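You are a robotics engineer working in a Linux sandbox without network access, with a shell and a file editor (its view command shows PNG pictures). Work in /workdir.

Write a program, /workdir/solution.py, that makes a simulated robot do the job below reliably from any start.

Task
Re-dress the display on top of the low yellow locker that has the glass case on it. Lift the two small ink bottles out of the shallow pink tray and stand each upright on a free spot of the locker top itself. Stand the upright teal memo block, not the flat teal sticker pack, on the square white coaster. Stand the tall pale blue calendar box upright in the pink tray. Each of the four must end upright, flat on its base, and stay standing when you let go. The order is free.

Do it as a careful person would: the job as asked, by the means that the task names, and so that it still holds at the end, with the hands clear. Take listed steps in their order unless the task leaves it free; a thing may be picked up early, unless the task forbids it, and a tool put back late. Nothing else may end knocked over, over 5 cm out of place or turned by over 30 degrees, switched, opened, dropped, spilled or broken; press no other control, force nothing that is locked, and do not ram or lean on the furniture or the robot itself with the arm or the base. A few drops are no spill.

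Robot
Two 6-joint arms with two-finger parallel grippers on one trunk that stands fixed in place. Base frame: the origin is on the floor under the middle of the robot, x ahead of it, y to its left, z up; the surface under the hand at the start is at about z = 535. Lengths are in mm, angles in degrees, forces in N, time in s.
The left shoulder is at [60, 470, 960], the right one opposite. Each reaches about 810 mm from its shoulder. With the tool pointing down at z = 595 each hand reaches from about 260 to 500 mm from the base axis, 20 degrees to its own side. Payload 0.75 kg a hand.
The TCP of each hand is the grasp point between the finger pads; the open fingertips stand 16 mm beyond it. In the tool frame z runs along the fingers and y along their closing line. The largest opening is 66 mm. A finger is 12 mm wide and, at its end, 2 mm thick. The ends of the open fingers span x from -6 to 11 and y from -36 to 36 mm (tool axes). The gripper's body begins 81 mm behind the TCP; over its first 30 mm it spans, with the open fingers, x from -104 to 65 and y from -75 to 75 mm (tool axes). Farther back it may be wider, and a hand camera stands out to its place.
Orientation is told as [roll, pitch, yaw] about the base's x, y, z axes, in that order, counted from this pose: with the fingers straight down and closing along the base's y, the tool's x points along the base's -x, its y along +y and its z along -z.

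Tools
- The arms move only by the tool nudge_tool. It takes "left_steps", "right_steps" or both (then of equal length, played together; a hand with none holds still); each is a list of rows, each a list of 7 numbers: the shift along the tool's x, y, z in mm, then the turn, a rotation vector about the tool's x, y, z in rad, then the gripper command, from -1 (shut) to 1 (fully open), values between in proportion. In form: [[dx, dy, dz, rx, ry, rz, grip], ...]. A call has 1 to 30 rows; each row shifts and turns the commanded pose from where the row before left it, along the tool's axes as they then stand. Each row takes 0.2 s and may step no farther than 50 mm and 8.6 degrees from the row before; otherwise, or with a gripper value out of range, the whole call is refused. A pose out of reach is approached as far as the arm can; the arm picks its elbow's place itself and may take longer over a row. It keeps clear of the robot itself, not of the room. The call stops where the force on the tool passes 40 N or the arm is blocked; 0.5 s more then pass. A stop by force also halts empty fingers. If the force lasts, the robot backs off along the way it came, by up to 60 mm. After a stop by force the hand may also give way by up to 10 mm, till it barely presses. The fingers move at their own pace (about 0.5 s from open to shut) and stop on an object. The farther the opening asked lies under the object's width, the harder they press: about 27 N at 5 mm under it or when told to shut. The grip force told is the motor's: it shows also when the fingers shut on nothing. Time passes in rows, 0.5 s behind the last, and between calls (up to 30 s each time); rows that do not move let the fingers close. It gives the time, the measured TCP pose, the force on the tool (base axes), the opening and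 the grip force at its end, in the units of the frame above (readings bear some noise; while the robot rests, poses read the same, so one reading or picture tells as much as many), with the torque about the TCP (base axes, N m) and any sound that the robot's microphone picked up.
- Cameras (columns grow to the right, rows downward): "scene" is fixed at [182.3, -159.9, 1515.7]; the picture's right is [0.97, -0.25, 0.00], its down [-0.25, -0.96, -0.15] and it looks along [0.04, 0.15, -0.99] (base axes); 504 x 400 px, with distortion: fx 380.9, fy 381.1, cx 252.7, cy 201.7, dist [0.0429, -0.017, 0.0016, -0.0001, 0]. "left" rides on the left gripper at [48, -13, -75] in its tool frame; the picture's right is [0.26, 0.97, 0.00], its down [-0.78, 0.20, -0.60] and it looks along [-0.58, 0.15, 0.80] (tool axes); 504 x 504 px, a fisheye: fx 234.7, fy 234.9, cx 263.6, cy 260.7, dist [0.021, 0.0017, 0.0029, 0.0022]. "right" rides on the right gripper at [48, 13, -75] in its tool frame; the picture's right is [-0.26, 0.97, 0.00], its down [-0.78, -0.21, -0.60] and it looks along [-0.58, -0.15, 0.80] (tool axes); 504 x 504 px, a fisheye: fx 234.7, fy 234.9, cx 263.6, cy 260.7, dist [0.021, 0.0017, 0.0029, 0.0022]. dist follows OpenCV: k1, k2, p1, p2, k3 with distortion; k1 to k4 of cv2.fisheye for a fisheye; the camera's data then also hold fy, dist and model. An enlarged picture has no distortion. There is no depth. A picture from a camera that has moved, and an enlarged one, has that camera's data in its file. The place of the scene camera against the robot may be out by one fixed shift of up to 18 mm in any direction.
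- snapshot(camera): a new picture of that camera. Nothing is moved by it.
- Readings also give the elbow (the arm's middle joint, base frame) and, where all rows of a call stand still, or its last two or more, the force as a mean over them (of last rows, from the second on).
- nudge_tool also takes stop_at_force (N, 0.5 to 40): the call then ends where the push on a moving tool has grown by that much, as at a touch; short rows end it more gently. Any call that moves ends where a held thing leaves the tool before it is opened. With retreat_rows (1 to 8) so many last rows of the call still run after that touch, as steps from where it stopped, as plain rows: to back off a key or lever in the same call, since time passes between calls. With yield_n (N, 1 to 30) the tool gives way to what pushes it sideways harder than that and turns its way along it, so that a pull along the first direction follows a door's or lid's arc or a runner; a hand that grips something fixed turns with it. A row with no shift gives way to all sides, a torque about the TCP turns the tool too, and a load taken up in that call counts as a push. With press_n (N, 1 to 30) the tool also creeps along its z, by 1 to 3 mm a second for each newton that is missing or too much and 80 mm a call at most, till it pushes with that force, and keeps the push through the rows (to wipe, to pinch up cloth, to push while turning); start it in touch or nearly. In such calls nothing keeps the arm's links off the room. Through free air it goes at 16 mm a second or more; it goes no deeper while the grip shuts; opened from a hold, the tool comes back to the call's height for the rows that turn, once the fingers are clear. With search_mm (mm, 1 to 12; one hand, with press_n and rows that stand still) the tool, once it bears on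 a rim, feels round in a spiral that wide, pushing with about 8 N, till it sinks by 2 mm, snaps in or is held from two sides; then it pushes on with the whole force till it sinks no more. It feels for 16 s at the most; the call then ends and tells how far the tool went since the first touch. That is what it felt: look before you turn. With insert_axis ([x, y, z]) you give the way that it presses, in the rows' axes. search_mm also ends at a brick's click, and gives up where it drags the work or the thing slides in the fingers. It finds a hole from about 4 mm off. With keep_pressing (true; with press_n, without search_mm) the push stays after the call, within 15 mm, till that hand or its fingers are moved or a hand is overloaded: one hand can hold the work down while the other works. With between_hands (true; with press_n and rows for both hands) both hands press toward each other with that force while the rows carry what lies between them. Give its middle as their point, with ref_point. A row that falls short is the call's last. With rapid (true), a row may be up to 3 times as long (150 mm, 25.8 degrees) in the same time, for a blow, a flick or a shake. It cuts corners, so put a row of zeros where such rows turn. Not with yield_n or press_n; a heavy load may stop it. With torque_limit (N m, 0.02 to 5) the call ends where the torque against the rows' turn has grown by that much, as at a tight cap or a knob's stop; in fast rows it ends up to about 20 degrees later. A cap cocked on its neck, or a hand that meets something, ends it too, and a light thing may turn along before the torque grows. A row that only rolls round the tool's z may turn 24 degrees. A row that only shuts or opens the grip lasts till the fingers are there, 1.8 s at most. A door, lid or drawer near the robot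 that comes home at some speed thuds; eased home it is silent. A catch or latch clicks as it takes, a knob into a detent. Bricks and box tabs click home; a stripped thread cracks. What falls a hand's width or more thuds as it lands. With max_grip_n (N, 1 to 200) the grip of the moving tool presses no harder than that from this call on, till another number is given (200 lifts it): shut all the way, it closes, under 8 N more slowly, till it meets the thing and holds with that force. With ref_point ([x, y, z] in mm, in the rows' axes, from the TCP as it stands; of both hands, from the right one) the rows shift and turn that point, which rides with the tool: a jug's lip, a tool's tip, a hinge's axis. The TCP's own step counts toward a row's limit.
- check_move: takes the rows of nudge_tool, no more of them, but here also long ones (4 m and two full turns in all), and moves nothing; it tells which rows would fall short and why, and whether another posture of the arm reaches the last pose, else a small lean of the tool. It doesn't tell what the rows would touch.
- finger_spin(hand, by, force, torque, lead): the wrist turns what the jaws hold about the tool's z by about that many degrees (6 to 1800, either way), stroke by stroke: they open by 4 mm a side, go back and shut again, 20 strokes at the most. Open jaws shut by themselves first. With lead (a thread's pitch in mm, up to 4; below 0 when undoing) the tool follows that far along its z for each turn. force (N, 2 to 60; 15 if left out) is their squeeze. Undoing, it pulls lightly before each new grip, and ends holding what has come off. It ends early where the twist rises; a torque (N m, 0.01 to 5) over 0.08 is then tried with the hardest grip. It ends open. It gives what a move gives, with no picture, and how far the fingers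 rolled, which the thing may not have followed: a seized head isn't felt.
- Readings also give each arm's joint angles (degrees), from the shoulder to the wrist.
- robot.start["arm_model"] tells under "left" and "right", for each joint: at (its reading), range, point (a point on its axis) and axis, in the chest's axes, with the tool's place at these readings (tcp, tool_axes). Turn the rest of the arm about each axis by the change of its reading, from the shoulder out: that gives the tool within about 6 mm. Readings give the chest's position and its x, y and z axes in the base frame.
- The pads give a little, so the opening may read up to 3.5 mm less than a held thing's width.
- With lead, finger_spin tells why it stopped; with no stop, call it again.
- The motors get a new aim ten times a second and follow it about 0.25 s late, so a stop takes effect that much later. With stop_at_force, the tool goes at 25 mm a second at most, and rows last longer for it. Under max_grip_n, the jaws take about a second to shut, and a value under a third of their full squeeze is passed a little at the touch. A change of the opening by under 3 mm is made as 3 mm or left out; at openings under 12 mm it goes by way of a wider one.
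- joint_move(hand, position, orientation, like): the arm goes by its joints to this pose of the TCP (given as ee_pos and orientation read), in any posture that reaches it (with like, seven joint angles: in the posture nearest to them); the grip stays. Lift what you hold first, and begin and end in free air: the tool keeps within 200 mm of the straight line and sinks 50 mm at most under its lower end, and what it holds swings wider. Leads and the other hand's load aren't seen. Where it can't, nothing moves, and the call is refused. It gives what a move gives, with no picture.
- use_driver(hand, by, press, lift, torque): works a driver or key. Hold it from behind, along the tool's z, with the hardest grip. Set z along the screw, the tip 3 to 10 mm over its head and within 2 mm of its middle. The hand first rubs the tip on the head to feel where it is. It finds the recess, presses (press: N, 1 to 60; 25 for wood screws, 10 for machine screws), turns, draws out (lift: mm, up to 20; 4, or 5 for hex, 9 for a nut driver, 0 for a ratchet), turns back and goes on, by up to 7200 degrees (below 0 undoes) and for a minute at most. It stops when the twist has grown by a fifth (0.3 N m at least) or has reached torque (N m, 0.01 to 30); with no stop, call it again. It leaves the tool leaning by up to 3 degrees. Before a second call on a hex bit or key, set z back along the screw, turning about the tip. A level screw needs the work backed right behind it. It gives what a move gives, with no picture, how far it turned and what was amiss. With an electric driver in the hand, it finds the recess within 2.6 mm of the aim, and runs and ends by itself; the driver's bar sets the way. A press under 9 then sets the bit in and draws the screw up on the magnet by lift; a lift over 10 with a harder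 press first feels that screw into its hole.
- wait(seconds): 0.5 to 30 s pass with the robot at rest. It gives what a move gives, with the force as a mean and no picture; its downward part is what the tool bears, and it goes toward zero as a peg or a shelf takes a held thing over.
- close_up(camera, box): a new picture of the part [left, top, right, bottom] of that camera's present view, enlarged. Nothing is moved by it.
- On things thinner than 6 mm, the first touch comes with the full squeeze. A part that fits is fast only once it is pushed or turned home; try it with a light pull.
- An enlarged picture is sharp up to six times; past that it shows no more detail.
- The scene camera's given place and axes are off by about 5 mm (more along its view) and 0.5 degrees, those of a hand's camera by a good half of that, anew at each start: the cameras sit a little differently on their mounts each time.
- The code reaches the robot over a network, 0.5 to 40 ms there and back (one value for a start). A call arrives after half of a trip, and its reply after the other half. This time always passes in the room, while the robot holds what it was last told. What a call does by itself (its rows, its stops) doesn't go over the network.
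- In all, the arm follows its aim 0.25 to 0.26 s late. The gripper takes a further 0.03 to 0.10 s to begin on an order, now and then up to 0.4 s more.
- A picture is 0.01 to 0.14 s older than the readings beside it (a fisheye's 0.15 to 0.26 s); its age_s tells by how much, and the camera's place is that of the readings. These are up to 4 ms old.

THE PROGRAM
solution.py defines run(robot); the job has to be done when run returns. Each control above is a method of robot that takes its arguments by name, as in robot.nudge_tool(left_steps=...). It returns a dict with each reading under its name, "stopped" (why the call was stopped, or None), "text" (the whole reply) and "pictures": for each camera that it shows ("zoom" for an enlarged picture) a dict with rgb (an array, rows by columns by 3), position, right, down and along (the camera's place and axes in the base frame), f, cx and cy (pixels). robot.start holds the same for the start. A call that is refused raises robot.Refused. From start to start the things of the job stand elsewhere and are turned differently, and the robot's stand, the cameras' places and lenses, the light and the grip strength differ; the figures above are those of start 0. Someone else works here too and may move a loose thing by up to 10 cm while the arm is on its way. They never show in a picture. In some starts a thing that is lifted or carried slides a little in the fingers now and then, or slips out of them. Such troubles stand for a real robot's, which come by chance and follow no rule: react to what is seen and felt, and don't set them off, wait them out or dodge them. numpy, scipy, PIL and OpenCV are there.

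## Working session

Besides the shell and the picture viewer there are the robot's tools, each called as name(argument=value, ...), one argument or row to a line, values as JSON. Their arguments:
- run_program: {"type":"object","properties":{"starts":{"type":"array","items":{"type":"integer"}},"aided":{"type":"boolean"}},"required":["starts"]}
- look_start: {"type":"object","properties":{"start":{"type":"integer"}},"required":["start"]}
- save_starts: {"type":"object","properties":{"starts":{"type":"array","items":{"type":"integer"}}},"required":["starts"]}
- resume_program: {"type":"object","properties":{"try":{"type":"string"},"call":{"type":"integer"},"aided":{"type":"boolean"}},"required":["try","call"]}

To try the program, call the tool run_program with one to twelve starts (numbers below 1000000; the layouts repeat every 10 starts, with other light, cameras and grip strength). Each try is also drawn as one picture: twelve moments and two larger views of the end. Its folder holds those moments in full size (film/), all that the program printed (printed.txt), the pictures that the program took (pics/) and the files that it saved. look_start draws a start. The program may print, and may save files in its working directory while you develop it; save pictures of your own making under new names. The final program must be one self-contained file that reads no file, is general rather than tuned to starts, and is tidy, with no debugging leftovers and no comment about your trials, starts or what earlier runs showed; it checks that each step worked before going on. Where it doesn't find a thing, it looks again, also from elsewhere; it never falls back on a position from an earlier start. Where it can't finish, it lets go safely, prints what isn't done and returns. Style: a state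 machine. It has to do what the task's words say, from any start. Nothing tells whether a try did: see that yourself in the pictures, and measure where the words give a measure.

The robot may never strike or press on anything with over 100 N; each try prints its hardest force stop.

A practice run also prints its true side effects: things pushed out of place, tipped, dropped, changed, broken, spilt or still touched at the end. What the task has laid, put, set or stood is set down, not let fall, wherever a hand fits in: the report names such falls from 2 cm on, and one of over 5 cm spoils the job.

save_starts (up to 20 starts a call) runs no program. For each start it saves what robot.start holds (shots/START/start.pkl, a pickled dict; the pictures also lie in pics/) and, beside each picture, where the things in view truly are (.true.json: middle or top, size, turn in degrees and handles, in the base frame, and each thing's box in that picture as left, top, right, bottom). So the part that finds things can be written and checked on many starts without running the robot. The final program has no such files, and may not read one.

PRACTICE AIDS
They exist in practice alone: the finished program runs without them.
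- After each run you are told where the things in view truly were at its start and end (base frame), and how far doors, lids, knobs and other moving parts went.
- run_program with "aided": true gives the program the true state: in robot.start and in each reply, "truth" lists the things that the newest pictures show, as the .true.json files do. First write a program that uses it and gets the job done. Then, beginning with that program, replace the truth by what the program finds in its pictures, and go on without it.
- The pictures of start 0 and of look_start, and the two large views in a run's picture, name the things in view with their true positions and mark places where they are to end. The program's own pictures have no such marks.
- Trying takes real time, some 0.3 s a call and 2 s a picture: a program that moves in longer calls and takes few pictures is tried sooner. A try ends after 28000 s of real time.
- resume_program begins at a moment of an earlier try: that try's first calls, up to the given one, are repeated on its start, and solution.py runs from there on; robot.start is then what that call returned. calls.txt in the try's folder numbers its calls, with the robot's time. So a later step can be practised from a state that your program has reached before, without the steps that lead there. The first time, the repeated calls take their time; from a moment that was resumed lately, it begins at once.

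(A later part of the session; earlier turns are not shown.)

```bash
cd /workdir && cat src/d_arm.py src/e_world.py
```

```text
# ---------------------------------------------------------------------- arms

def finger(side):
    profile = ((16, -6, 6, 2.5), (-40, -12, 30, 17), (-58, -15, 33, 19), (-85, -15, 22, 20))
    return Solid(np.array([(x, side * y, z) for z, *span, thick in profile
                           for x in span for y in (0, thick)], float))


FINGERS = {side: finger(side) for side in (-1, 1)}
UPPER_ARM, FOREARM, WRIST = 305.9, 300.0, 200.0
LINK = Solid(block((-40, 330), 100, 120), pitch=400)
RAIL_SHADOW = Solid(block((-400, -100), 2000, (-100, -61)), pitch=2000)  # hidden from a hand's own camera
OPEN = 66.0
# Joints: waist, rise of the upper arm, bend of the elbow, then roll, pitch and roll of the wrist.
LOWEST = np.array([-150, 9.7, 15, -120, 12, -171]) * DEG
HIGHEST = np.array([150, 150, 150, 120, 120, 171]) * DEG
EASY = np.array([10, 5, 15, 30, 15, 20]) * DEG  # a comfortable distance from those limits
SAG = np.array([0, 0.42, 0.1, 0, 0, 0]) * DEG  # a joint trails its command by SAG +- FRICTION
FRICTION = np.array([0.12, 1.05, 0.28, 0.06, 0.1, 0.05]) * DEG
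BEAM = Solid(block((-200, 177), 2000, (-182, -97)), pitch=2000)  # it carries the arms; from the chest
# Balls (x, y, z, radius) on forearm and hand that have to stay off that beam.
FOREARM_BALLS = np.array([(x, 0, 0, 26) for x in (150, 200, 250, 300)], float)
HAND_BALLS = np.array([(0, 0, -160, 28), (0, 0, -120, 28), (-78, 0, -112, 24), (50, 0, -77, 8),
                       (0, 63, -95, 15), (0, -63, -95, 15)], float)


def tool_pose(reply, hand):
    turn = Rotation.from_euler("xyz", reply[f"{hand}_orientation"], degrees=True)
    return frame(reply[f"{hand}_ee_pos"], turn.as_rotvec()) @ TOOL_DOWN


class Trouble(Exception):
    """A step did not work."""


class Camera:
    """A camera on a carrier whose pose is read with a small error."""

    def __init__(self, name, read, picture):
        self.name, self.read = name, read
        self.mount = inverse(read) @ lens_pose(picture)
        self.error = np.zeros(6)
        self.influence = np.eye(6)  # how each part of the error moves the pose
        self.pose = self.last_look = read

    def locate(self):
        self.pose = nudged(self.read, self.error)


class Arm(Camera):
    """One arm. All poses that go in or out are true ones; the reading's error is allowed for."""

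    def __init__(self, robot, name):
        super().__init__(name, tool_pose(robot.start, name), robot.start["pictures"][name])
        self.robot = robot
        self.side = 1 if name == "left" else -1
        self.chest = frame(robot.start["chest position"])
        self.shoulder = self.chest[:3, 3] + (60, 470 * self.side, 0)
        self.error = np.zeros(18)  # six parts each: in base axes, at the joints, in tool axes
        self.grip = 1.0
        self.slack = np.zeros(6)  # where in its friction band each joint is, -1 to 1
        self.load = None
        self.body = [Solid(block((-24, 28), 150, (-112, -81))),
                     Solid(block(80, 80, (-240, -100)), pitch=20),
                     Solid(block((-104, -30), 46, (-145, -81))),
                     Solid(block((38, 65), sorted((0, -28 * self.side)), (-92, -62)))]
        self.take(robot.start)

    def take(self, reply):
        self.read, self.opening = tool_pose(reply, self.name), reply[f"{self.name}_gripper_width"]
        self.locate()

    def locate(self):
        joints = self.solve(self.read) + self.error[6:12]
        tool, moved = self.links(joints)[2], self.links(joints + 1e-4 * np.eye(6))[2]
        self.pose = nudged(tool, self.error[:6]) @ frame(self.error[12:15], self.error[15:])
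        self.influence = np.hstack([np.eye(6), difference(tool, moved).T / 1e-4,
                                    np.kron(np.eye(2), self.pose[:3, :3])])

    def parts(self, opening=None):
        """The hand's solids with their poses in the tool frame."""
        half = (self.opening if opening is None else opening) / 2
        return ([(solid, frame((0, side * half, 0))) for side, solid in FINGERS.items()]
                + [(solid, np.eye(4)) for solid in self.body])

    def links(self, joints):
        """Frames of upper arm, forearm and tool for these joint angles."""
        waist, rise, bend, roll, pitch, twist = np.moveaxis(joints, -1, 0)
        upper = frame(self.shoulder, vec(0, 0, waist)) @ frame(turn=vec(0, -rise, 0))
        fore = upper @ frame((UPPER_ARM, 0, 0), vec(0, bend, 0))
        tool = (fore @ frame((FOREARM, 0, 0), vec(roll, 0, 0)) @ frame(turn=vec(0, pitch, 0))
                @ frame(turn=vec(twist, 0, 0)) @ frame((WRIST, 0, 0), (0, 90 * DEG, 0)))
        return upper, fore, tool

    def joints(self, poses):
        """The joint angles that the motors read at these poses."""
        tools = poses @ inverse(frame(self.error[12:15], self.error[15:]))
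        return self.solve(nudged(tools, -self.error[:6])) - self.error[6:12]

    def solve(self, poses):
        """The joint angles for which links() gives these poses of the tool."""
        x, y, z = np.moveaxis(poses[..., :3, 3] - WRIST * poses[..., :3, 2] - self.shoulder, -1, 0)
        stretch = (x * x + y * y + z * z - UPPER_ARM ** 2 - FOREARM ** 2) / (2 * UPPER_ARM * FOREARM)
        waist, bend = np.arctan2(y, x), np.arccos(np.clip(stretch, -1, 1))
        rise = np.arctan2(z, np.hypot(x, y)) + np.arctan2(FOREARM * np.sin(bend),
                                                          UPPER_ARM + FOREARM * np.cos(bend))
        fore = frame(turn=vec(0, 0, waist)) @ frame(turn=vec(0, bend - rise, 0))
        m = inverse(fore) @ poses @ frame(turn=(0, -90 * DEG, 0))
        return np.stack([waist, rise, bend, np.arctan2(m[..., 1, 0], -m[..., 2, 0]),
                         np.arccos(np.clip(m[..., 0, 0], -1, 1)),
                         np.arctan2(m[..., 0, 1], m[..., 0, 2])], -1)

    def strain(self, poses):
        """A cost for poses near the joints' limits or the robot's body; BARRED or more beyond."""
        joints = self.joints(poses)
        margin = np.minimum(joints - LOWEST, HIGHEST - joints)
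        cost = (6 * ramp(margin, EASY, 0) ** 2 + BARRED * (margin < 0) * (1 - margin)).sum(-1)
        gap = np.min([(BEAM.distance(self.chest, placed(link, balls[:, :3])) - balls[:, 3]).min(-1)
                      for link, balls in zip(self.links(joints)[1:], (FOREARM_BALLS, HAND_BALLS))], 0)
        return cost + closeness(gap - 4, 25)

    def follow(self, poses, **options):
        """Go through the poses, one a row, leading each joint by what friction holds it back."""
        joints = self.joints(np.array([self.pose, *poses]))
        if np.abs(np.diff(joints, axis=0)).max() > 90 * DEG:
            raise Trouble("the wrist cannot turn that way")
        slack = [self.slack]
        for change in np.diff(joints, axis=0):
            slack.append(np.clip(slack[-1] + change / (0.06 * DEG), -1, 1))
        commands = self.links(joints + SAG + FRICTION * np.array(slack))[2]
        rows = []
        for step in difference(np.eye(4), inverse(commands[:-1]) @ commands[1:]):
            count = int(max(np.linalg.norm(step[:3]) / 48, np.linalg.norm(step[3:]) / 0.145)) + 1
            rows += [np.r_[turned(frame(turn=-step[3:] * k / count), step[:3]), step[3:]] / count
                     for k in range(count)]
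        self.slack = slack[-1]
        self.play(rows + [np.zeros(6)] * 2, **options)
        if offset(self.pose, poses[-1]) > 35:
            raise Trouble(f"the {self.name} arm fell short of its goal")

    def line(self, start, end, speed):
        """Poses in a straight line, at most speed mm or 7 degrees apart, with a soft start and end."""
        spin = self.spin(start, end)
        step = 10 * difference(*between(start, end, spin, np.array([0, 0.1])))
        length = max(np.linalg.norm(step[:3]) / speed, np.linalg.norm(step[3:]) / (7 * DEG))
        shares = np.linspace(0, 1, int(1.6 * length) + 3)[1:]
        return between(start, end, spin, shares - 0.095 * np.sin(2 * np.pi * shares))

    def move(self, *goals, speed=35.0, **options):
        corners = [self.pose, *goals]
        self.follow(np.concatenate([self.line(a, b, speed) for a, b in zip(corners, corners[1:])]), **options)

    def reach(self, goal, speed=12.0):
        """Move, and make up for what the soft joints fell short."""
        for _ in range(4):
            if offset(self.pose, goal) < 1.2:
                break
            self.move(goal, speed=speed)

    def spin(self, start, end):
        """The turn about the vertical from start to end, the way round that the wrist allows."""
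        a, b = self.joints(np.array([start, end]))
        expected = (b - a) @ (1, 0, 0, -1, 0, -1)
        m = end[:3, :3] @ start[:3, :3].T
        angle = np.arctan2(m[1, 0] - m[0, 1], m[0, 0] + m[1, 1])
        return expected + (angle - expected + np.pi) % (2 * np.pi) - np.pi

    def set_grip(self, opening, **options):
        self.grip = 2 * opening / OPEN - 1
        self.play([np.zeros(6)] * 4, **options)

    def play(self, rows, **options):
        for first in range(0, len(rows), 30):
            steps = [[*map(float, row), self.grip] for row in rows[first:first + 30]]
            reply = self.robot.nudge_tool(**{f"{self.name}_steps": steps}, **options)
            self.take(reply)
            if reply["stopped"]:
                self.slack = np.zeros(6)
                raise Trouble(f"the {self.name} arm stopped: {reply['stopped']}")


# --------------------------------------------------------------------- world

class Chart:
    """Where the locker top is bare, and where something other than the known things stands."""

    pitch = 4.0
    cells = vec(*np.meshgrid(np.arange(150, 720, pitch), np.arange(-700, 700, pitch), indexing="ij"), TOP)
    clutter_height = 105.0
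    least = 60  # cells; a smaller patch is shade or noise

    def __init__(self):
        self.seen, self.bare = np.zeros((2,) + self.cells.shape[:2])
        self.faced = np.zeros(self.seen.shape, bool)  # in some picture, even if behind a known thing
        self.to_clutter = self.to_doubt = self.to_unknown = np.zeros_like(self.seen)

    def add(self, view, things, inland):
        screens = [(solid, thing.pose, 9) for thing in things
                   for solid in (thing.shown[1:] if thing.furniture else thing.solids)]
        steep = unit(view.eye - self.cells)[..., 2] > 0.6
        seen = (inland > 15) & (view.pixel(self.cells)[..., 0] < 3.5) & steep
        seen[seen] = view.sees(self.cells[seen])
        self.faced |= seen
        seen[seen] = view.sees(self.cells[seen], screens)
        light = np.log(view.sample(cv2.GaussianBlur(view.rgb[..., 1], (0, 0), 0.7), self.cells) + 12)
        lines = seen & (cv2.morphologyEx(light, cv2.MORPH_BLACKHAT, np.ones((9, 9))) > 0.17)
        covered = seen & (view.sample(view.colours["yellow"], self.cells) < 0.3)
        for patch in patches(covered | lines, 5):  # glass shows only by its frame and its contents
            if (patch & covered).sum() > self.least:
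                covered = covered | hull(patch)
        self.seen += seen
        self.bare += seen & ~covered
        clutter = np.zeros_like(seen)
        for patch in patches(self.bare < 0.5 * self.seen, 3):
            clutter |= patch & (patch.sum() > self.least)
        self.to_clutter, self.to_doubt, self.to_unknown = (
            self.pitch * cv2.distanceTransform(free.astype(np.uint8), cv2.DIST_L2, 3).clip(0, 250)
            for free in (~clutter, ~clutter & (self.seen > 0), self.faced | (inland <= 30)))

    def forget(self, thing):
        """What was taken for clutter round here may have been this thing."""
        near = np.linalg.norm(self.cells - thing.pose[:3, 3], axis=-1) < 150
        near &= self.bare < 0.5 * self.seen
        self.seen[near] = self.bare[near] = self.faced[near] = 0

    def read(self, table, points):
        index = np.rint((points[..., :2] - self.cells[0, 0, :2]) / self.pitch).astype(int)
        return table[tuple(np.moveaxis(np.clip(index, 0, np.array(table.shape) - 1), -1, 0))]

    def crowding(self, points):
        """A cost for bringing sets of points near the clutter or down where no camera has looked."""
        clutter, unknown = (
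            np.maximum(self.read(table, points), points[..., 2] - TOP - self.clutter_height).min(-1)
            for table in (self.to_clutter, self.to_unknown))
        return closeness(clutter - 4, 35) + 6 * ramp(unknown, 20, 0)


ARM_DOUBT = np.r_[3, 3, 3, np.array([0.4, 0.4, 0.6, 0.7, 0.5, 0.8, 2.4, 2.2, 2.4]) * DEG,
                  2.5, 2.5, 2.5, np.array([0.4, 0.4, 0.4]) * DEG]
SURE = 0.65  # a thing is confirmed when this share of its visible outline matches


class World:
    """Where the things stand and how far each camera is off, with one joint covariance."""

    def __init__(self, robot):
        self.robot = robot
        self.arms = [Arm(robot, name) for name in HANDS]
        self.scene = Camera("scene", frame((350, -100, TOP)), robot.start["pictures"]["scene"])
        self.things = {thing.name: thing for thing in make_things()}
        self.chart = Chart()
        self.slots, size = {}, 0
        for member in [*self.things.values(), self.scene, *self.arms]:
            self.slots[member] = slice(size, size + (18 if member in self.arms else 6))
            size = self.slots[member].stop
        self.spread = np.eye(size)
        self.doubt(self.scene, (2, 2, 10), 0.6, afresh=True)
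        shared = np.zeros((size, 2))  # the scene camera sets the frame, so both arms are off alike in it
        for arm in self.arms:
            self.spread[self.slots[arm], self.slots[arm]] = np.diag(ARM_DOUBT ** 2)
            shared[self.slots[arm]][:2] = 14 * np.eye(2)
        self.spread += shared @ shared.T

    @property
    def known(self):
        return [thing for thing in self.things.values() if thing.known]

    def holder(self, thing):
        return next((arm for arm in self.arms if arm.load is thing), None)

    def doubt(self, member, shift, degrees, afresh=False):
        """Add to the uncertainty of a pose."""
        slot = slice(self.slots[member].start, self.slots[member].start + 6)
        if afresh:
            self.spread[slot] = self.spread[:, slot] = 0
        sigma = np.r_[np.ones(3) * shift, np.ones(3) * degrees * DEG]
        self.spread[slot, slot] += np.diag(sigma ** 2)

    def put(self, thing, pose):
        """Start over with this pose for the thing."""
        thing.pose, thing.known = pose, True
        thing.dropped |= pose[2, 2] < 0.5 and not self.holder(thing)
        if self.holder(thing):
            thing.hold = inverse(self.holder(thing).pose) @ pose
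            self.doubt(thing, (2, 3, 2), 1 if thing.small else 3, afresh=True)
        elif thing.furniture:
            self.doubt(thing, (15, 15, 0.5), (0.1, 0.1, 1), afresh=True)
        elif thing.name.endswith("glass"):
            self.doubt(thing, (15, 15, 2), (1, 2, 15), afresh=True)
        elif thing.handled and not thing.small:
            self.doubt(thing, (15, 15, 2), (2, 2, 15), afresh=True)
< truncated lines 294-337 >
...or(self, points):
        """The height of what a thing would stand on at these points."""
        height = np.full(points.shape[:-1], TOP)
        for base in (self.things["tray"], self.things["coaster"]):
            if base.known:
                probe = vec(points[..., 0], points[..., 1], TOP + 2)
                height[base.solids[0].distance(base.pose, probe) < 0] = TOP + 4
        return height

    def inland(self, points):
        """How far these points lie from the long edges of the locker top."""
        locker = self.things["locker"]
        return LOCKER_DEPTH / 2 - np.abs(placed(inverse(locker.pose), points)[..., 0])

    # --- looking

    def look(self, camera, wanted=(), doubted=None):
        """Take a picture and bring everything up to date; wanted things are sought everywhere."""
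        view = View(self.robot.snapshot(camera=camera.name)["pictures"][camera.name])
        known = self.known
        self.digest(camera, view, wanted, doubted)
        for thing in self.known:
            if thing not in known and not thing.furniture:
                self.chart.forget(thing)
        if self.things["locker"].known:
            self.chart.add(view, self.known, self.inland(Chart.cells))

    def digest(self, camera, view, wanted=(), doubted=None):
        if camera in self.arms:
            camera.read[:3, 3] += view.eye - (camera.read @ camera.mount)[:3, 3]
            camera.locate()
            way = min(np.linalg.norm(difference(camera.last_look, camera.read) * (1, 1, 1, 200, 200, 100)), 200)
            self.doubt(camera, 0.3 + 0.01 * way, 0.1 + 0.003 * way)
            camera.last_look = camera.read
        self.refresh()
        held = camera.load if camera in self.arms else None
        if held:  # between the flat pads it mainly slides and pitches
            self.aim(camera, view)
            held.steady = held.grain is None or self.unmoved(view, held) or (held.small and self.track(view, held))
            self.doubt(held, (1, 0.2, 1) if held.steady else (2, 0.3, 4),
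                       np.array([1, 2, 1]) * (0.15 if held.small else 0.7))
        for thing in self.known:
            if not self.holder(thing):
                self.doubt(thing, (0.3, 0.3, 0), (0, 0, 0.3))
        spread, total = self.fit(camera, view)
        for thing in self.things.values():
            if not thing.known:
                sought = (thing in wanted or thing is doubted) and (thing.furniture or self.things["locker"].known)
            elif self.holder(thing):
                sought = thing is held and not (thing.steady or thing.small)
            elif thing is doubted:
                sought = not thing.beyond_doubt
            else:
                sought = thing.evidence < -0.06 and not thing.furniture
            for pose in self.search(view, thing) if sought else ():
                spread, total = self.retry(camera, view, thing, pose, total) or (spread, total)
                if thing.known and thing.beyond_doubt:
                    break
            if thing.small and (sought or thing is doubted) and camera in self.arms and not held:
                pose = self.second_opinion(view, thing)
                if pose is not None:
                    self.shift(-total)
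                    self.put(thing, pose)
                    spread, total = self.fit(camera, view)
        self.spread = spread
        if held and held.beyond_doubt:
            held.sure_hold = held.hold
        if held and (held.steady or held.evidence > 0):
            held.grain = view.grain(1)

    def unmoved(self, view, thing):
        """Whether the held thing's edges lie where they did in the hand's earlier picture."""
        own = cv2.dilate(view.mask([(solid, thing.pose) for solid in thing.shown]), np.ones((5, 5)))
        own *= cv2.erode(self.free(view, thing), np.ones((7, 7)))
        before, now = (grain[own > 0] for grain in (thing.grain, view.grain(1)))
        return np.vdot(before, now).real > 0.46 * np.linalg.norm(before) * np.linalg.norm(now)

    def track(self, view, thing):
        """Find a bottle that has moved in the fingers by its edges: from so near, it mirrors all colours."""
        score, pose = view.trace(thing, self.candidates(view, thing, None), self.free(view, thing),
                                 freedom=(2, 2, 2, 0.05, 0.05, 0.04), stickiness=0.075)
        if score > 0.4 and offset(thing.pose, pose) > 6:
            self.put(thing, pose)
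        return score > 0.4

    def second_opinion(self, view, thing):
        """A bottle's pose, if its edges show that it stands or lies otherwise than its colours suggest."""
        seen = thing.known and thing.visible > 0.15 and thing.sighting > 0.2
        guess = thing.pose if seen or thing.pose is None else next(self.search(view, thing), None)
        if guess is None:
            return None
        x, y, yaw = grid(*[np.arange(-18, 19, 3)] * 2, np.arange(0, 360, 15) * DEG)
        spots = placed(guess, vec(0, 0, [28])) + vec(x, y, 0)
        level = flat(spots[:, 0], spots[:, 1], self.floor(spots), yaw)
        poses = np.concatenate([level[yaw < np.pi]] + [level @ rest for rest in thing.rests()[1:]])
        score, pose = view.trace(thing, poses, self.free(view, thing),
                                 freedom=(2, 2, 0, 0, 0, 0.12), stickiness=0.02)
        if seen and thing.upright:
            changed = pose[2, 2] < 0.5 or abs(np.sin(2 * (heading(pose) - heading(thing.pose)))) > 0.45
        else:
            changed = not seen or offset(thing.pose, pose) > 25
        return pose if changed and score > 0.38 else None

    def retry(self, camera, view, thing, pose, total):
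        """Fit the picture again with the thing at this pose; undo that unless it then matches better."""
        margin = 0.02 if self.holder(thing) else 0.08 + 0.1 * (pose[2, 2] < 0.5 and not thing.small)
        needed = max(0.02, thing.evidence * thing.known) + margin
        newcomer = None if self.holder(thing) or (thing.known and pose is thing.pose) else thing
        before = [dict(vars(member)) for member in self.slots], self.spread.copy()
        self.shift(-total)
        self.put(thing, pose)
        result = self.fit(camera, view, newcomer)
        if thing.sighting >= 0.2 if thing.furniture else thing.sighting >= SURE and thing.evidence >= needed:
            return result
        for member, state in zip(self.slots, before[0]):
            vars(member).update(state)
        self.spread = before[1]
        self.aim(camera, view)
        return None

    def aim(self, camera, view):
        """Put the picture where its camera is believed to be, and note what the robot hides."""
        view.pose = camera.pose @ camera.mount
        view.screens = [(RAIL_SHADOW, camera.pose, 3)] if camera in self.arms else []
        for arm in self.arms:
            grow = 3 if arm is camera else 14
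            view.screens += [(solid, arm.pose @ pose, grow) for solid, pose in arm.parts()
                             if solid.distance(arm.pose @ pose, view.eye[None]) > grow + 1]
            view.screens += [(LINK, pose, grow) for pose in arm.links(arm.joints(arm.pose))[:2]]

    def blends(self, view, solid, points, outward, strict):
        """Where the solid's colour goes on beyond its outline and what is behind may account for that.

        That is any known thing and, unless strict, whatever is not the bare top."""
        margin = 3 * outward * view.pixel(points)
        colour = view.colours[solid.colour]
        blends = np.minimum(view.sample(colour, points + margin), view.sample(colour, points - margin)) > 0.5
        if blends.any():
            rays = (points + margin - view.eye)[blends]
            behind = view.eye + rays * (TOP + 1 - view.eye[2]) / np.minimum(rays[:, 2:], -1)
            plain = view.sees(behind, [(other, thing.pose, 0) for thing in self.known for other in thing.solids
                                       if other is not solid and thing.name != "tray" and not thing.furniture])
            if not strict:
                plain &= (self.inland(behind) > 5) & (self.chart.read(self.chart.to_clutter, behind) > 40)
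            blends[blends] = ~plain
        return blends

    def clear_outline(self, view, thing, solid, strict):
        """The points of the solid's outline that can show, their outward directions, and its full length."""
        points, outward, rim = solid.outline(thing.pose, view.eye)
        whole = rim.sum()
        screens = [(other, owner.pose, 0.5 if owner is thing else 1.5)
                   for owner in self.known for other in owner.shown if other is not solid]
        rim[rim] = view.sees(points[rim] + (0, 0, 2.5), screens)
        if rim.any() and not thing.furniture:
            rim[rim] = ~self.blends(view, solid, points[rim], outward[rim], strict)
        return points[rim], outward[rim], whole

    def measure(self, camera, view, reach, newcomer):
        """Rows of the linear system: how far each visible bit of outline is off, in pixels."""
        self.aim(camera, view)
        rows, gaps, noise = [np.zeros((0, len(self.spread)))], [[]], [[]]
        for thing in self.known:
            whole = shown = matched = 0
            for solid in thing.shown if self.holder(thing) in (None, camera) else ():
                points, outward, length = self.clear_outline(view, thing, solid, thing is newcomer)
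                whole += length
                if not len(points):
                    continue
                gap, found = view.edges(solid.colour, points, outward, reach)
                pixel = view.pixel(points)
                row = np.zeros((len(points), len(self.spread)))
                by_camera = leverage(camera.pose, points, outward) / pixel
                if self.holder(thing):
                    row[:, self.slots[thing]] = by_camera @ np.kron(np.eye(2), camera.pose[:3, :3])
                else:
                    row[:, self.slots[thing]] = leverage(thing.pose, points, outward) / pixel
                    row[:, self.slots[camera]] = -by_camera @ camera.influence
                sigma = np.hypot(0.5, solid.roughness / pixel[:, 0])
                shown += len(points)
                matched += (found & (np.abs(gap) < 2 * sigma + 0.3)).sum()
                rows.append(row[found])
                gaps.append(gap[found])
                noise.append(sigma[found])
            thing.visible, thing.sighting = shown / max(whole, 1), matched / max(shown, 1)
        return np.vstack(rows), np.concatenate(gaps), np.concatenate(noise)

    def fit(self, camera, view, newcomer=None):
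        """Move all poses till the outlines match the picture. Gives the covariance and the change."""
        prior = np.linalg.inv(self.spread)
        total = np.zeros(len(prior))
        for reach in (5, 4, 3, 3) if camera is self.scene else (24, 18, 12, 8, 5, 4, 4):
            rows, gaps, noise = self.measure(camera, view, reach, newcomer)
            step = np.zeros(len(prior))
            for _ in range(4):
                misfit = (gaps - rows @ step) / np.maximum(2 * noise, reach / 2 - 1)
                weighted = rows.T / (2 * noise * (1 + misfit ** 2)) ** 2
                information = prior + weighted @ rows
                step = np.linalg.solve(information, weighted @ gaps - prior @ total)
            self.shift(step)
            total += step
        self.measure(camera, view, 4, newcomer)
        return np.linalg.inv(information), total

    def candidates(self, view, thing, image):
        """Poses in which the thing might be, going by where its colour shows."""
        if thing.furniture:
            x, y = grid(np.arange(340, 560, 5), np.arange(-400, 200, 7))
            return flat(x, y, TOP, 0)
        if self.holder(thing):
            swing = np.arange(-80, 81, 8) if thing.small else np.arange(-28, 29, 4)
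            along, down, pitch, roll = grid(np.arange(-24, 25, 4), np.arange(-12, 45, 4), swing, [-14, -7, 0, 7, 14])
            holds = frame(vec(along, 0, down), vec(roll, pitch, 0) * DEG) @ thing.sure_hold
            pads = vec(0, 0, [-8, 2, 12])
            gripped = np.min([solid.distance(holds, pads).min(-1) for solid in thing.hard], 0) < 4
            return self.holder(thing).pose @ holds[gripped]
        pitch = 3 if thing.small else 5
        x, y = grid(np.arange(150, 700, pitch), np.arange(-600, 600, pitch))
        spots = vec(x, y, TOP)
        spots = spots[(self.inland(spots) > 10) & (view.pixel(spots)[:, 0] < thing.shown[-1].radius / 7.5)]
        near = self.things["tray"].pose if thing.pose is None and thing.small else thing.pose
        if near is not None:
            spots = spots[np.linalg.norm(spots - near[:3, 3], axis=1) < 200]
        if thing.size:
            spots[:, 2] = self.floor(spots)
        solid, poses = thing.shown[-1], []
        probes = solid.centre + 0.7 * (solid.corners - solid.centre)
        for rest in thing.rests():
            period = thing.period if rest[2, 2] > 0.9 else 2 * np.pi
            for yaw in np.arange(0, period - 0.01, 8 * DEG):
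                turn = flat(0, 0, 0, yaw) @ rest
                filled = view.sample(image, spots[:, None] + placed(turn, probes)).mean(1)
                best = np.argsort(-filled)[:120]
                poses.append(frame(spots[best[filled[best] > 0.25]]) @ turn)
        return np.concatenate(poses)

    def free(self, view, thing):
        """The pixels that neither the robot nor another thing accounts for."""
        taken = [(solid, other.pose) for other in self.known for solid in other.shown
                 if other is not thing and other.evidence > -0.1 and not other.furniture
                 and not (thing.size and other.name == "tray") and not self.holder(thing)]
        return view.inside * cv2.erode(1 - view.mask(taken + [screen[:2] for screen in view.screens]), None)

    def search(self, view, thing):
        """Poses worth trying: the one believed, then a few unlike ones that explain the picture better."""
        if thing.known and thing.sighting > 0.2:
            yield thing.pose
        free = self.free(view, thing)
        poses = self.candidates(view, thing, view.colours[thing.shown[-1].colour] * free)
        if not len(poses):
            return
        scores = view.likeness(thing, poses, free) - 0.1 * (poses[:, 2, 2] < 0.5)
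        least = 0.06 if thing.furniture else 0.5 if thing.pose is None else 0.3
        if thing.known:
            least = max(least, view.likeness(thing, thing.pose[None], free)[0] + 0.03)
        for _ in range(1 if thing.furniture else 3):
            if scores.max() <= least:
                return
            best = poses[np.argmax(scores)]
            scores[offset(best, poses) < 15] = 0
            if thing.pose is not None and thing.period > DEG:  # of look-alike turns, the nearest
                turns = best @ flat(0, 0, 0, np.arange(0, 6.2, thing.period))
                best = turns[np.argmin(offset(thing.pose, turns))]
            yield best
```

```bash
cd /workdir && cat src/f_plan.py
```

```text
# ------------------------------------------------------------------ planning

BASES = {"white-capped bottle": "locker", "black-capped bottle": "locker",
         "calendar box": "tray", "memo block": "coaster"}
HOVER = 85.0  # how far behind the grasp the hand stops to look
LIFT = 29.0  # how high things are carried: well clear of the tray's rim
OVERHUNG = 80.0  # from this far behind the middle of the top, the shelf is too near


def backed(pose, distance):
    """The tool's pose drawn back along its fingers."""
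    return pose @ frame(vec(0, 0, -distance))


def gaps(solid, poses, other, pose):
    """The distance of a solid at many poses from another one, where it is under 30 mm."""
    gap = other.distance(pose, placed(poses, solid.centre[None])[:, 0]) - solid.radius
    near = gap < 30
    if near.any():
        gap[near] = np.minimum(other.distance(pose, placed(poses[near], solid.skin)).min(-1),
                               solid.distance(poses[near], placed(pose, other.skin)).min(-1))
    return gap


def cheapest(costs, count):
    order = np.argsort(costs)[:count]
    return order[costs[order] < BARRED]


class Planner:
    """Chooses grasps, places and ways by their cost in reach and clearance."""

    def __init__(self, world):
        self.world = world
        self.tried = []  # tool poses of earlier grasps, not to be repeated if there are others
        self.hurried = False  # the held thing is to be put down as near by as can be

    def crowding(self, parts, poses, ignore=None):
        """A cost for bringing these parts near anything but the ignored thing."""
        parts = [(solid, poses @ local) for solid, local in parts]
        cost = np.max([self.world.chart.crowding(placed(at, solid.skin)) for solid, at in parts], 0)
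        for thing in self.world.known:
            for other in thing.hard if thing is not ignore else ():
                gap = np.min([gaps(solid, at, other, thing.pose) for solid, at in parts], 0)
                tall = placed(thing.pose, other.corners)[:, 2].max() > TOP + 20
                cost += closeness(gap, 25 if tall else 6)
        return cost

    def access(self, arm, thing, poses):
        """A cost for going in to these poses and out again with the hand open."""
        way = [poses, backed(poses, 45), backed(poses, HOVER)]
        return np.max([self.crowding(arm.parts(OPEN), at, thing) for at in way], 0) + arm.strain(way[-1])

    def grasps(self, arm, thing):
        """Tool poses that hold the thing by two flat sides, with a cost for being awkward."""
        corners = placed(thing.pose, thing.solids[0].corners)
        bottom, top = corners[:, 2].min(), corners[:, 2].max()
        height = top - (30 if top - bottom > 60 else 15)
        poses, costs = [np.zeros((0, 4, 4))], [[]]
        for axis, width in zip(thing.pose[:3, :3].T, thing.size):
            if width > OPEN - 15 or abs(axis[2]) > 0.5:
                continue
            length = np.ptp(corners @ np.cross(axis, (0, 0, 1)))
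            flip, lean, skew, along, higher = grid([0, 180], np.arange(-48, 49, 6), np.arange(-12, 13, 4),
                                                   [-0.3, -0.15, 0, 0.15, 0.3], [0, 4, 9, 14])
            level = flat(*thing.middle[:2], height, np.arctan2(axis[1], axis[0]) + (flip - 90) * DEG)
            poses.append(level @ frame(vec(along * length, 0, higher), vec(0, lean * DEG, 0))
                         @ frame(turn=vec(skew * DEG, 0, 0)) @ TOOL_DOWN)
            costs.append((lean / 20) ** 2 + (skew / 2.2) ** 2 + (12 * along) ** 2 + (higher / 5) ** 2)
        poses, costs = np.concatenate(poses), np.concatenate(costs)
        for pose in self.tried:
            costs = costs + 10 * ramp(offset(pose, poses), 25, 0)
        return poses, costs + 0.002 * offset(arm.pose, poses)

    def room(self, thing, spots, height=0):
        """How much free space the thing would have all round it at this height over these spots."""
        world = self.world
        room = [world.chart.read(world.chart.to_clutter if height else world.chart.to_doubt, spots),
                world.inland(spots) - 15]
        room += [other.solids[0].distance(other.pose, spots + (0, 0, 2)) for other in world.known
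                 if other is not thing and not other.furniture and other.top > TOP + height]
        return np.min(room, 0) - np.hypot(*thing.size[:2]) / 2

    def spots(self, arm, thing):
        """Free spots on the locker top, with a cost for being far, tight or in the way of later work."""
        world = self.world
        spots = world.chart.cells[::4, ::4].reshape(-1, 3)
        spots = spots[placed(inverse(world.things["locker"].pose), spots)[:, 0] < OVERHUNG]
        room = self.room(thing, spots)
        cost = 8 * ramp(room, 40, 10) ** 2 + BARRED * (room < 10)
        reach = np.linalg.norm((spots - arm.shoulder)[:, :2], axis=1)
        cost += 3 * ramp(reach, 450, 560) + BARRED * (reach > 590)
        home = world.things[BASES[thing.name]]
        aim = thing if self.hurried or home.furniture or not home.known else home
        cost += np.linalg.norm(spots - aim.pose[:3, 3], axis=1) / (25 if self.hurried else 100)
        lanes = np.linspace(vec(*thing.pose[:2, 3], TOP), spots, 9)[1:]
        cost += 10 * ramp(self.room(thing, lanes, LIFT).min(0), 10, -40)
        for name in ("calendar box", "memo block"):
            other, base = world.things[name], world.things[BASES[name]]
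            if other is not thing and other.known and base.known:
                spin = (heading(base.pose) - heading(other.pose) + np.pi / 2) % np.pi - np.pi / 2
                end = flat(*base.pose[:3, 3], heading(other.pose) + spin)
                sweep = between(other.pose, end, spin, np.linspace(0, 1, 12))
                cost += 16 * ramp(other.solids[0].distance(sweep, spots + (0, 0, 30)).min(0), 55, 25)
        best = cheapest(cost, 200)
        spots, cost = spots[best], cost[best]
        for other in world.known:
            if thing.small and other.small and other is not thing and other.bottom > TOP + 2 and len(best):
                lanes = np.linspace(other.pose[:3, 3], spots, 9)  # that bottle will need a spot and a way, too
                near = np.linalg.norm(lanes[:, None] - spots[:, None], axis=-1).min(0)
                cost = cost + (cost - cost[0] + 14 * ramp(near, 90, 55)).min(1)
        return spots, cost

    def second_grasp(self, arm, thing, poses):
        """A cost for taking a bottle that lies at these poses from over its cap, so that it can be stood up."""
        middles = placed(poses, thing.solids[0].centre[None])[:, 0] + (0, 0, 4)
        tools = (frame(middles, vec(0, 0, np.arctan2(poses[:, 1, 2], poses[:, 0, 2])))
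                 @ frame(turn=(0, 36 * DEG, 0)) @ flat(0, 0, 0, np.pi) @ TOOL_DOWN)
        costs = arm.strain(tools)
        within = costs < BARRED
        if within.any():
            costs[within] += self.access(arm, thing, tools[within])
        return costs

    def goals(self, arm, thing, base):
        """Poses for the thing on this base, with their costs."""
        if base.furniture:
            spots, costs = self.spots(arm, thing)
            stances = thing.stances()
            index, yaw, tilt = grid(np.arange(len(spots)), heading(thing.pose) + np.arange(0, 360, 30) * DEG,
                                    np.arange(len(stances)))
            goals, costs = frame(spots[index], vec(0, 0, yaw)) @ stances[tilt], costs[index] + 3 * tilt ** 2
            lying = goals[:, 2, 2] < 0.5
            costs[lying] += 40 + self.second_grasp(arm, thing, goals[lying])
            return goals, costs
        yaw = np.arange(0, 360, 180 if base.name == "tray" else 45) * DEG
        return base.pose @ flat(0, 0, 4, yaw), 0.5 * np.abs(np.sin(2 * yaw))

    def pairs(self, arm, thing, base, grasps, costs, slack=0):
        """The cheapest pairs of one of these grasps and a goal, the best first: costs, grasps, goals."""
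        goals, goal_costs = self.goals(arm, thing, base)
        i, j = grid(np.arange(len(grasps)), np.arange(len(goals)))
        totals = np.full(len(i), BARRED)
        if len(i):
            ends = goals[j] @ inverse(thing.pose) @ grasps[i]
            twist = np.abs(arm.joints(ends)[:, 5] - arm.joints(grasps)[i, 5])
            costs = costs[i] + goal_costs[j] + arm.strain(ends) + (0.6 if thing.small else 2) * twist
            order = cheapest(costs, 3000)
            for batch in (order[k:k + 150] for k in range(0, len(order), 150)):
                if costs[batch[0]] < totals.min() + slack:
                    totals[batch] = costs[batch] + self.access(arm, thing, ends[batch])
        best = cheapest(totals, 400)
        return totals[best], grasps[i[best]], goals[j[best]]

    def pick(self, thing, base):
        """The best arm and grasp for taking the thing to this base."""
        plans = []
        for arm in self.world.arms:
            grasps, costs = self.grasps(arm, thing)
            if not len(grasps):
                continue
            costs = costs + arm.strain(grasps)
            if not thing.upright:
                costs += 40 * ramp(grasps[:, :3, 2] @ thing.pose[:3, 2], -0.65, -0.3)
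            best = cheapest(costs, 1200)
            if not len(best):
                continue
            grasps, costs = grasps[best], costs[best] + self.access(arm, thing, grasps[best])
            costs += closeness(np.min([gaps(solid, grasps, own, thing.pose)
                                       for solid in arm.body for own in thing.hard], 0), 15)
            best = cheapest(costs, 500)
            if base.furniture:  # there are many spots, so a few unlike grasps will do
                best = best[unlike(grasps[best], 12)[:24]]
            costs, grasps, _ = self.pairs(arm, thing, base, grasps[best], costs[best])
            plans += zip(costs[:1], [arm], grasps)
        return min(plans, key=lambda plan: plan[0], default=(BARRED, None, None))

    def delivery(self, arm, base):
        """The goal on this base for the held thing that is cheapest with the way there counted in."""
        thing, best, least = arm.load, None, BARRED
        costs, _, goals = self.pairs(arm, thing, base, arm.pose[None], np.zeros(1), slack=10)
        for k in unlike(goals, 45)[:8]:
            over = raised(goals[k], TOP + LIFT - goals[k, 2, 3]) @ inverse(thing.hold)
            cost = costs[k] + self.route(arm, over, least - costs[k] - 2)[0]
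            if cost < least:
                best, least = goals[k], cost
        return best

    def refuge(self, arm):
        """A level place close by for the held thing and the corners of a low way there, if there is one."""
        thing, world = arm.load, self.world
        x, y, spin = grid(*[np.arange(-56, 57, 7)] * 2, np.array([0, -20, 20]) * DEG)
        spots = thing.pose[:3, 3] + vec(x, y, 0)
        goals = flat(spots[:, 0], spots[:, 1], world.floor(spots), heading(thing.pose) + spin)
        feet = world.floor(placed(goals, block(0.7 * thing.size[0], thing.size[1] + 6, 0)))
        ends = goals @ inverse(thing.hold)
        costs = np.hypot(x, y) / 4 + 10 * np.abs(spin) + BARRED * (np.ptp(feet, axis=1) > 1)
        costs += self.risk(arm, raised(ends, 5)) + self.access(arm, thing, ends)
        best, least = (None, None), BARRED / 10
        for k, height in itertools.product(cheapest(costs, 12), (10, 21) if thing.pose[2, 2] > 0.7 else ()):
            way = [raised(arm.pose, max(0, TOP + height - thing.bottom)),
                   raised(ends[k], TOP + height - goals[k, 2, 3])]
            cost = costs[k] + height / 2 + self.risk(arm, arm.line(*way, 15)).max()
            if cost < least:
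                best, least = (goals[k], way), cost
        return best

    def risk(self, arm, poses):
        """A cost for passing through these poses with the hand as it is, and with what it holds."""
        load = [(solid, arm.load.hold) for solid in arm.load.hard] if arm.load else []
        cost = arm.strain(poses) + self.crowding(arm.parts() + load, poses, arm.load)
        if arm.load:
            cost += closeness(self.world.inland((poses @ arm.load.hold)[:, :3, 3]) - 12, 35)
        return cost

    def retreat(self, arm, distance):
        """Where to draw the open hand back to: along its fingers, or more upward if the arm cannot do that."""
        shares = np.array([1, 0.5, 0])
        poses = raised(backed(arm.pose, distance * shares), distance * (1 - shares))
        return poses[np.argmin(self.risk(arm, poses) + (0, 40, 80))]

    def ways(self, arm, start, goal):
        """Corners of ways to the goal with a cost for being roundabout: straight, round or over, by the joints."""
        across = np.cross(unit((goal - start)[:3, 3]), (0, 0, 1))
        options = sorted(
            (lift / (3.5 if arm.load else 25) + abs(aside) / 40 + 0.3 * (along != 0.5) + (share != along),
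             lift, aside, along, share)
            for lift in (0, 15, 45, 95, 150, 215) for aside in (0, -45, 45, -90, 90, -140, 140)
            for along in (0.5, 0.25, 0.75) for share in (along, 0.0, 1.0))
        for cost, lift, aside, along, share in options:
            height = max(start[2, 3], goal[2, 3]) + lift
            first, last = (raised(pose, height - pose[2, 3]) for pose in (start, goal))
            via = between(first, last, arm.spin(first, last), np.array([share]))[0]
            via[:3, 3] = (first + along * (last - first))[:3, 3] + aside * across
            yield cost, [first] + ([via] if aside or share != along else []) + [last, goal]
        for lift in (0, 15, 45, 95, 150):
            first, last = raised(start, lift), raised(goal, lift)
            vias = arm.links(np.linspace(*arm.joints(np.array([first, last])), 6)[1:-1])[2]
            yield options[-1][0] + lift / 10, [first, *vias, last, goal]

    def route(self, arm, goal, budget=BARRED):
        """Cost and corners of the best clear way to the goal."""
        start = arm.pose
        ends = self.risk(arm, np.array([start, goal]))
        excused = ends[0] if ends[0] >= BARRED else 0  # from a tight place, it must only get no worse
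        best, least = None, min(budget, BARRED / 2) + excused
        for cost, corners in self.ways(arm, start, goal) if ends[1] < BARRED else ():
            if cost + ends.max() >= least:
                break
            corners = [b for a, b in zip([start] + corners, corners) if offset(a, b) > 0.01] or [goal]
            way = np.concatenate([arm.line(a, b, 30) for a, b in zip([start] + corners, corners)])
            cost += self.risk(arm, way).max()
            if cost < least:
                best, least = corners, cost
        return (least - excused, best) if best else (BARRED, None)
```

```bash
cd /workdir && cat src/g_job.py
```

```text
# ------------------------------------------------------------- state machine

ATTEMPTS = 7  # for each thing
TROUBLES = 25  # in all
LEG = 50.0  # how far a thing is carried between two looks
EMPTY = 5.0  # fingers this close together hold nothing
SLIDE = 13.0  # a thing that has moved this far in the fingers is taken anew
TRAY_INSIDE = (66.0, 51.0)  # half length and half width


class Job:
    """Each state does one step, checks it, and returns the next state."""

    def __init__(self, robot):
        self.world = World(robot)
        self.planner = Planner(self.world)
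        self.things = self.world.things
        self.attempts = dict.fromkeys(BASES, 0)
        self.troubles = self.rounds = 0
        self.setbacks = 0  # troubles since the present thing was taken
        self.arm = self.thing = self.base = None
        self.grasp = None  # the tool's pose in the thing's frame
        self.goal = None  # the thing's pose in its base's frame
        self.first_hold = None  # how it sat in the fingers when it was taken
        self.trusted_hold = self.trusted_width = None  # how it sat when the present move was planned

    def run(self):
        state = self.survey
        while state:
            try:
                state = state()
            except (Trouble, self.world.robot.Refused) as trouble:
                print(f"{state.__name__}: {trouble}")
                self.troubles += 1
                state = self.recover if self.troubles < TROUBLES + 5 else None
        for name in self.undone():
            print(f"Not done: the {name} does not stand on the {BASES[name]}.")

    # --- checks

    def stands(self, thing):
        """Whether the thing has been stood upright where it is to end."""
        base = self.things[BASES[thing.name]]
        if not (thing.known and base.known) or thing.dropped or self.world.holder(thing):
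            return False
        if thing.pose[2, 2] < np.cos(3.2 * DEG):
            return False
        foot = placed(thing.pose, block(*thing.size[:2], 0))
        if base.furniture:
            others = [other for other in self.world.known if other is not thing and not other.furniture]
            return self.world.inland(foot).min() > 10 and all(
                other.solids[0].distance(other.pose, foot + (0, 0, 2)).min() > 4 for other in others)
        limits = TRAY_INSIDE if base.name == "tray" else (49.0, 49.0)
        return (np.abs(placed(inverse(base.pose), foot)[:, :2]) < np.add(limits, 1)).all()

    def undone(self):
        return [name for name in BASES if not self.stands(self.things[name])]

    def missing(self):
        needed = [*BASES, *BASES.values(), "tall glass", "low glass"]
        return [thing for thing in self.things.values() if thing.name in needed and not thing.known]

    def agenda(self):
        """The things that can be taken on now: the bottles first, from right to left."""
        ready = [self.things[name] for name in self.undone()
                 if self.things[name].known and self.things[BASES[name]].known
                 and self.attempts[name] < ATTEMPTS and not self.in_the_way(self.things[BASES[name]])]
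        return sorted(ready, key=lambda thing: thing.pose[1, 3] if thing.small else np.inf)

    def trust_hold(self):
        self.world.refresh()
        self.trusted_hold, self.trusted_width = self.thing.hold, self.arm.opening

    def confirm(self, thing):
        """Check the last picture, and the fingers if they hold the thing."""
        if not self.world.holder(thing):
            if not thing.in_sight:
                raise Trouble(f"the {thing.name} is not seen where it should be")
        elif ((thing.evidence < 0 and not thing.steady) or offset(self.trusted_hold, thing.hold) > SLIDE
              or abs(self.arm.opening - self.trusted_width) > 3.5):
            raise Trouble(f"the {thing.name} does not sit in the fingers as it did")

    def in_the_way(self, base):
        """Whether a thing that belongs elsewhere is on this base."""
        others = [self.things[name] for name in BASES if BASES[name] != base.name]
        return not base.furniture and any(
            gaps(other.solids[0], other.pose[None], base.solids[0], base.pose)[0] < 0
            if other.known else base.name == "tray" and "bottle" in other.name for other in others)

    # --- moves

    def travel(self, arm, goal):
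        """Go by a clear way; with a load, in short legs and with a look at it between them."""
        self.world.refresh()
        corners = self.planner.route(arm, goal)[1]
        if not corners:
            raise Trouble(f"there is no clear way for the {arm.name} hand")
        if not arm.load:
            return arm.move(*corners)
        stops = []
        for a, b in zip([arm.pose] + corners, corners):
            legs = int(offset(a, b) / LEG) + 1
            stops += list(between(a, b, arm.spin(a, b), np.arange(1, legs + 1) / legs))
        for stop in stops[:-1]:
            if offset(arm.pose, stop) > 12:
                arm.move(stop, speed=14)
                self.world.look(arm)
                self.confirm(arm.load)
        arm.move(goal, speed=14)

    def park(self, arm):
        goal = frame((300, 450 * arm.side, 850)) @ TOOL_DOWN
        if offset(arm.pose, goal) < 40:
            return
        if self.things["locker"].known:
            self.travel(arm, goal)
        else:  # the shelf may be close, so draw straight back before rising
            back = frame((min(0, 390 - arm.pose[0, 3]), 0, 0)) @ arm.pose
            arm.move(back, raised(back, max(0, goal[2, 3] - back[2, 3])), goal)

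    def use(self, arm):
        for other in self.world.arms:
            if other is not arm:
                self.park(other)
        self.arm = arm

    def view_from_above(self, spot, turn):
        """Look down at this spot with the nearer hand, from above everything on the locker."""
        arm = min(self.world.arms, key=lambda arm: np.linalg.norm(arm.shoulder - spot))
        self.use(arm)
        self.travel(arm, flat(np.clip(spot[0], 290, 380), spot[1], 790, turn * DEG) @ TOOL_DOWN)
        self.world.look(arm, self.things.values())

    def settle(self, target, watched, tolerance=2.0):
        """Go to target(), which follows what the pictures show, till the hand is there."""
        for _ in range(4):
            self.arm.reach(target())
            self.world.look(self.arm, doubted=watched)
            self.confirm(watched)
            error = offset(self.arm.pose, target())
            if error < tolerance or error > 25:
                break
        return error < 2 * tolerance

    def above(self, height):
        """The tool's pose that holds the thing this high over its goal."""
        return raised(self.base.pose @ self.goal, height) @ inverse(self.thing.hold)

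    def hover(self, height):
        if not self.settle(lambda: self.above(height), self.thing):
            raise Trouble(f"the {self.thing.name} could not be lined up over the {self.base.name}")

    def face_base(self, over):
        """Go to this pose, or beside it where the held thing does not hide its base, and look."""
        arm = self.arm
        ahead, aside = unit(over[:3, 0] * (1, 1, 0)), unit(over[:3, 1] * (1, 1, 0)) * arm.side
        shifts = [25 * aside, -45 * ahead, 60 * aside, -60 * aside, 0 * aside]
        poses = frame(shifts[-1:] if self.base.furniture else shifts) @ over
        costs = self.planner.risk(arm, poses) + 3 * np.arange(len(poses))
        for pose in poses[cheapest(costs, 4)]:
            self.travel(arm, pose)
            self.world.look(arm, doubted=None if self.base.furniture else self.base)
            self.confirm(self.thing)
            if self.base.furniture or self.base.in_sight:
                return
        raise Trouble(f"the place on the {self.base.name} cannot be seen")

    # --- states

    def survey(self):
        """Clear the view and find everything, from more places as long as something is missing."""
        for arm in self.world.arms:
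            self.park(arm)
        self.world.look(self.world.scene, self.things.values())
        for turn, y in ((0, -100), (0, 150), (40, -300), (-40, 300), (70, -50), (-70, 50)):
            missing = self.missing()
            if not missing or (abs(turn) > 40 and not {t.name for t in missing} & {*BASES, *BASES.values()}):
                break
            guess = missing[0].pose
            if guess is None and "bottle" in missing[0].name:
                guess = self.things["tray"].pose
            self.view_from_above(vec(340, y, TOP) if guess is None or abs(turn) == 40 else guess[:3, 3], turn)
        return self.choose

    def choose(self):
        """Take on the first thing that can be done now, by way of a free spot if need be."""
        self.planner.hurried = False
        for thing in self.agenda() if self.troubles < TROUBLES else ():
            for base in dict.fromkeys((self.things[BASES[thing.name]], self.things["locker"])):
                cost, arm, grasp = self.planner.pick(thing, base)
                if cost < BARRED:
                    self.attempts[thing.name] += 1
                    self.thing, self.base, self.grasp = thing, base, inverse(thing.pose) @ grasp
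                    self.use(arm)
                    return self.approach
            print(f"No safe grasp for the {thing.name} as it is seen to stand.")
        return self.finish

    def approach(self):
        """Go in by steps, looking each time; plan anew if the thing is no longer where it was."""
        arm, thing = self.arm, self.thing
        planned = thing.pose
        self.planner.tried.append(planned @ self.grasp)
        hovers = backed(planned @ self.grasp, HOVER + np.array([40, 20, 0]))
        self.travel(arm, hovers[np.argmin(self.planner.risk(arm, hovers) + (0, 4, 8))])
        self.world.look(arm, doubted=thing)
        self.confirm(thing)
        for distance in (48, 0):
            grasp = (thing.pose @ self.grasp)[None]
            if offset(planned, thing.pose) > 20 or self.planner.access(arm, thing, grasp)[0] >= BARRED:
                return self.choose
            if not self.settle(lambda: backed(thing.pose @ self.grasp, distance), thing, 2.5):
                raise Trouble(f"the fingers could not be set round the {thing.name}")
        return self.take

    def take(self):
        """Close the fingers and feel that they hold the thing."""
        arm, thing = self.arm, self.thing
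        thing.handled = True
        arm.set_grip(0)
        if not thing.fits(arm.opening):
            raise Trouble(f"the fingers closed to {arm.opening} mm, not on the {thing.name}")
        self.world.attach(arm, thing)
        self.world.look(arm)
        self.first_hold, self.setbacks, thing.dropped = thing.hold, 0, False
        return self.lift

    def lift(self):
        """Raise the thing to carrying height and see that it came along."""
        arm, thing = self.arm, self.thing
        self.trust_hold()
        arm.reach(raised(arm.pose, max(0, TOP + LIFT - thing.bottom)))
        self.world.look(arm)
        self.confirm(thing)
        self.trust_hold()
        return self.carry

    def carry(self):
        """Bring the thing over its place, and again if that is found to have changed."""
        arm, thing, base = self.arm, self.thing, self.base
        for _ in range(4):
            goal = self.planner.delivery(arm, base)
            if goal is None:
                raise Trouble(f"the {thing.name} cannot be brought to the {base.name} in this grasp")
            self.goal = inverse(base.pose) @ goal
            foreseen = self.planner.access(arm, thing, self.above(0)[None])[0]
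            self.face_base(self.above(LIFT + TOP - goal[2, 3]))
            if self.in_the_way(base):
                raise Trouble(f"the {base.name} is not free")
            spot = vec(*placed(goal, vec(0, 0, [thing.size[2] / 2]))[0, :2], [TOP])
            if (offset(goal, base.pose @ self.goal) < 15
                    and self.planner.access(arm, thing, self.above(0)[None])[0] < foreseen + 5
                    and (not base.furniture or self.planner.room(thing, spot)[0] > 8)):
                return self.line_up
        raise Trouble(f"the place for the {thing.name} keeps changing")

    def line_up(self):
        """Bring the thing right over its place, still clear of any rim."""
        self.arm.move(self.above(LIFT + TOP - (self.base.pose @ self.goal)[2, 3]), speed=12)
        self.hover(18)
        return self.set_down

    def set_down(self):
        """Lower the thing in small steps till the arm no longer follows."""
        arm, thing = self.arm, self.thing
        self.hover(6)
        stalls = 0
        for _ in range(6):
            before = arm.pose[2, 3]
            height = before - self.above(0)[2, 3]
            arm.move(self.above(height - 4), speed=3)
            if before - arm.pose[2, 3] < 2.7:
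                stalls += 1
                if height < (5 if stalls == 1 else 8):
                    return self.release
                if stalls > 1:
                    break
        raise Trouble(f"the {thing.name} did not come to rest on the {self.base.name}")

    def put_down(self):
        """Lower the thing where it is till it rests."""
        arm = self.arm
        for _ in range(60):
            before = arm.pose[2, 3]
            arm.move(raised(arm.pose, -5), speed=4)
            if before - arm.pose[2, 3] < 2:
                break
        return self.release

    def release(self):
        """Open, draw back, and see that the thing stands."""
        arm, thing = self.arm, self.thing
        arm.set_grip(OPEN)
        self.world.detach(arm)
        arm.move(self.planner.retreat(arm, HOVER + 15), speed=14)
        self.world.look(arm, doubted=thing)
        self.confirm(thing)
        return self.choose

    def recover(self):
        """Feel whether the thing is still in hand."""
        if self.arm is None:
            return self.survey
        if self.arm.load:
            self.arm.set_grip(0)
            if self.arm.opening > EMPTY and self.setbacks < 7:
                return self.try_again
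            self.thing.dropped = True
        return self.back_off

    def try_again(self):
        """Go on with the thing in hand, unless it has slid far or the trouble comes back."""
        arm, thing = self.arm, self.thing
        self.setbacks += 1
        self.world.look(arm)
        if self.setbacks > 5 or (thing.evidence < 0 and not thing.fits(arm.opening)):
            return self.put_down
        if self.setbacks > 3 or offset(self.first_hold, thing.hold) > SLIDE or not thing.fits(arm.opening):
            return self.set_aside
        if self.setbacks > 2:
            self.base, self.planner.hurried = self.things["locker"], True
        return self.lift

    def set_aside(self):
        """Bring the thing low over the nearest level place, to be stood there and taken anew."""
        arm, locker = self.arm, self.things["locker"]
        self.trust_hold()
        goal, way = self.planner.refuge(arm)
        if goal is None:
            self.base, self.planner.hurried = locker, True
            return self.lift if self.setbacks < 5 else self.put_down
        self.base, self.goal = locker, inverse(locker.pose) @ goal
        arm.move(*way, speed=7)
        return self.set_down

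    def back_off(self):
        """Get clear with the hand open, and give up what is no longer seen where it was."""
        arm = self.arm
        if arm.opening > EMPTY:
            arm.set_grip(OPEN)
        self.world.detach(arm)
        if arm.pose[2, 3] < 740:
            arm.move(self.planner.retreat(arm, 80), speed=14)
        arm.set_grip(OPEN)
        self.world.look(arm, doubted=self.thing)
        for sought in (self.thing, self.base):
            if sought and not sought.furniture and not sought.in_sight:
                sought.known = False
        return self.survey

    def finish(self):
        """With the hands clear, see once more that everything stands; go on if it does not."""
        for arm in self.world.arms:
            self.park(arm)
        self.world.look(self.world.scene, self.things.values())
        self.rounds += 1
        for name in {*BASES, *BASES.values()} - {"locker"}:
            self.things[name].known &= self.things[name].evidence > -0.15
        if not self.undone() or self.rounds > 3 or self.troubles >= TROUBLES:
            return None
        return self.inspect

    def inspect(self):
        """Look at what is not done from near by, and from another side each time."""
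        for thing in self.agenda():
            self.view_from_above(thing.middle, (-35, 0, 35)[self.rounds % 3])
            thing.known = thing.in_sight
        return self.survey


def run(robot):
    Job(robot).run()
```

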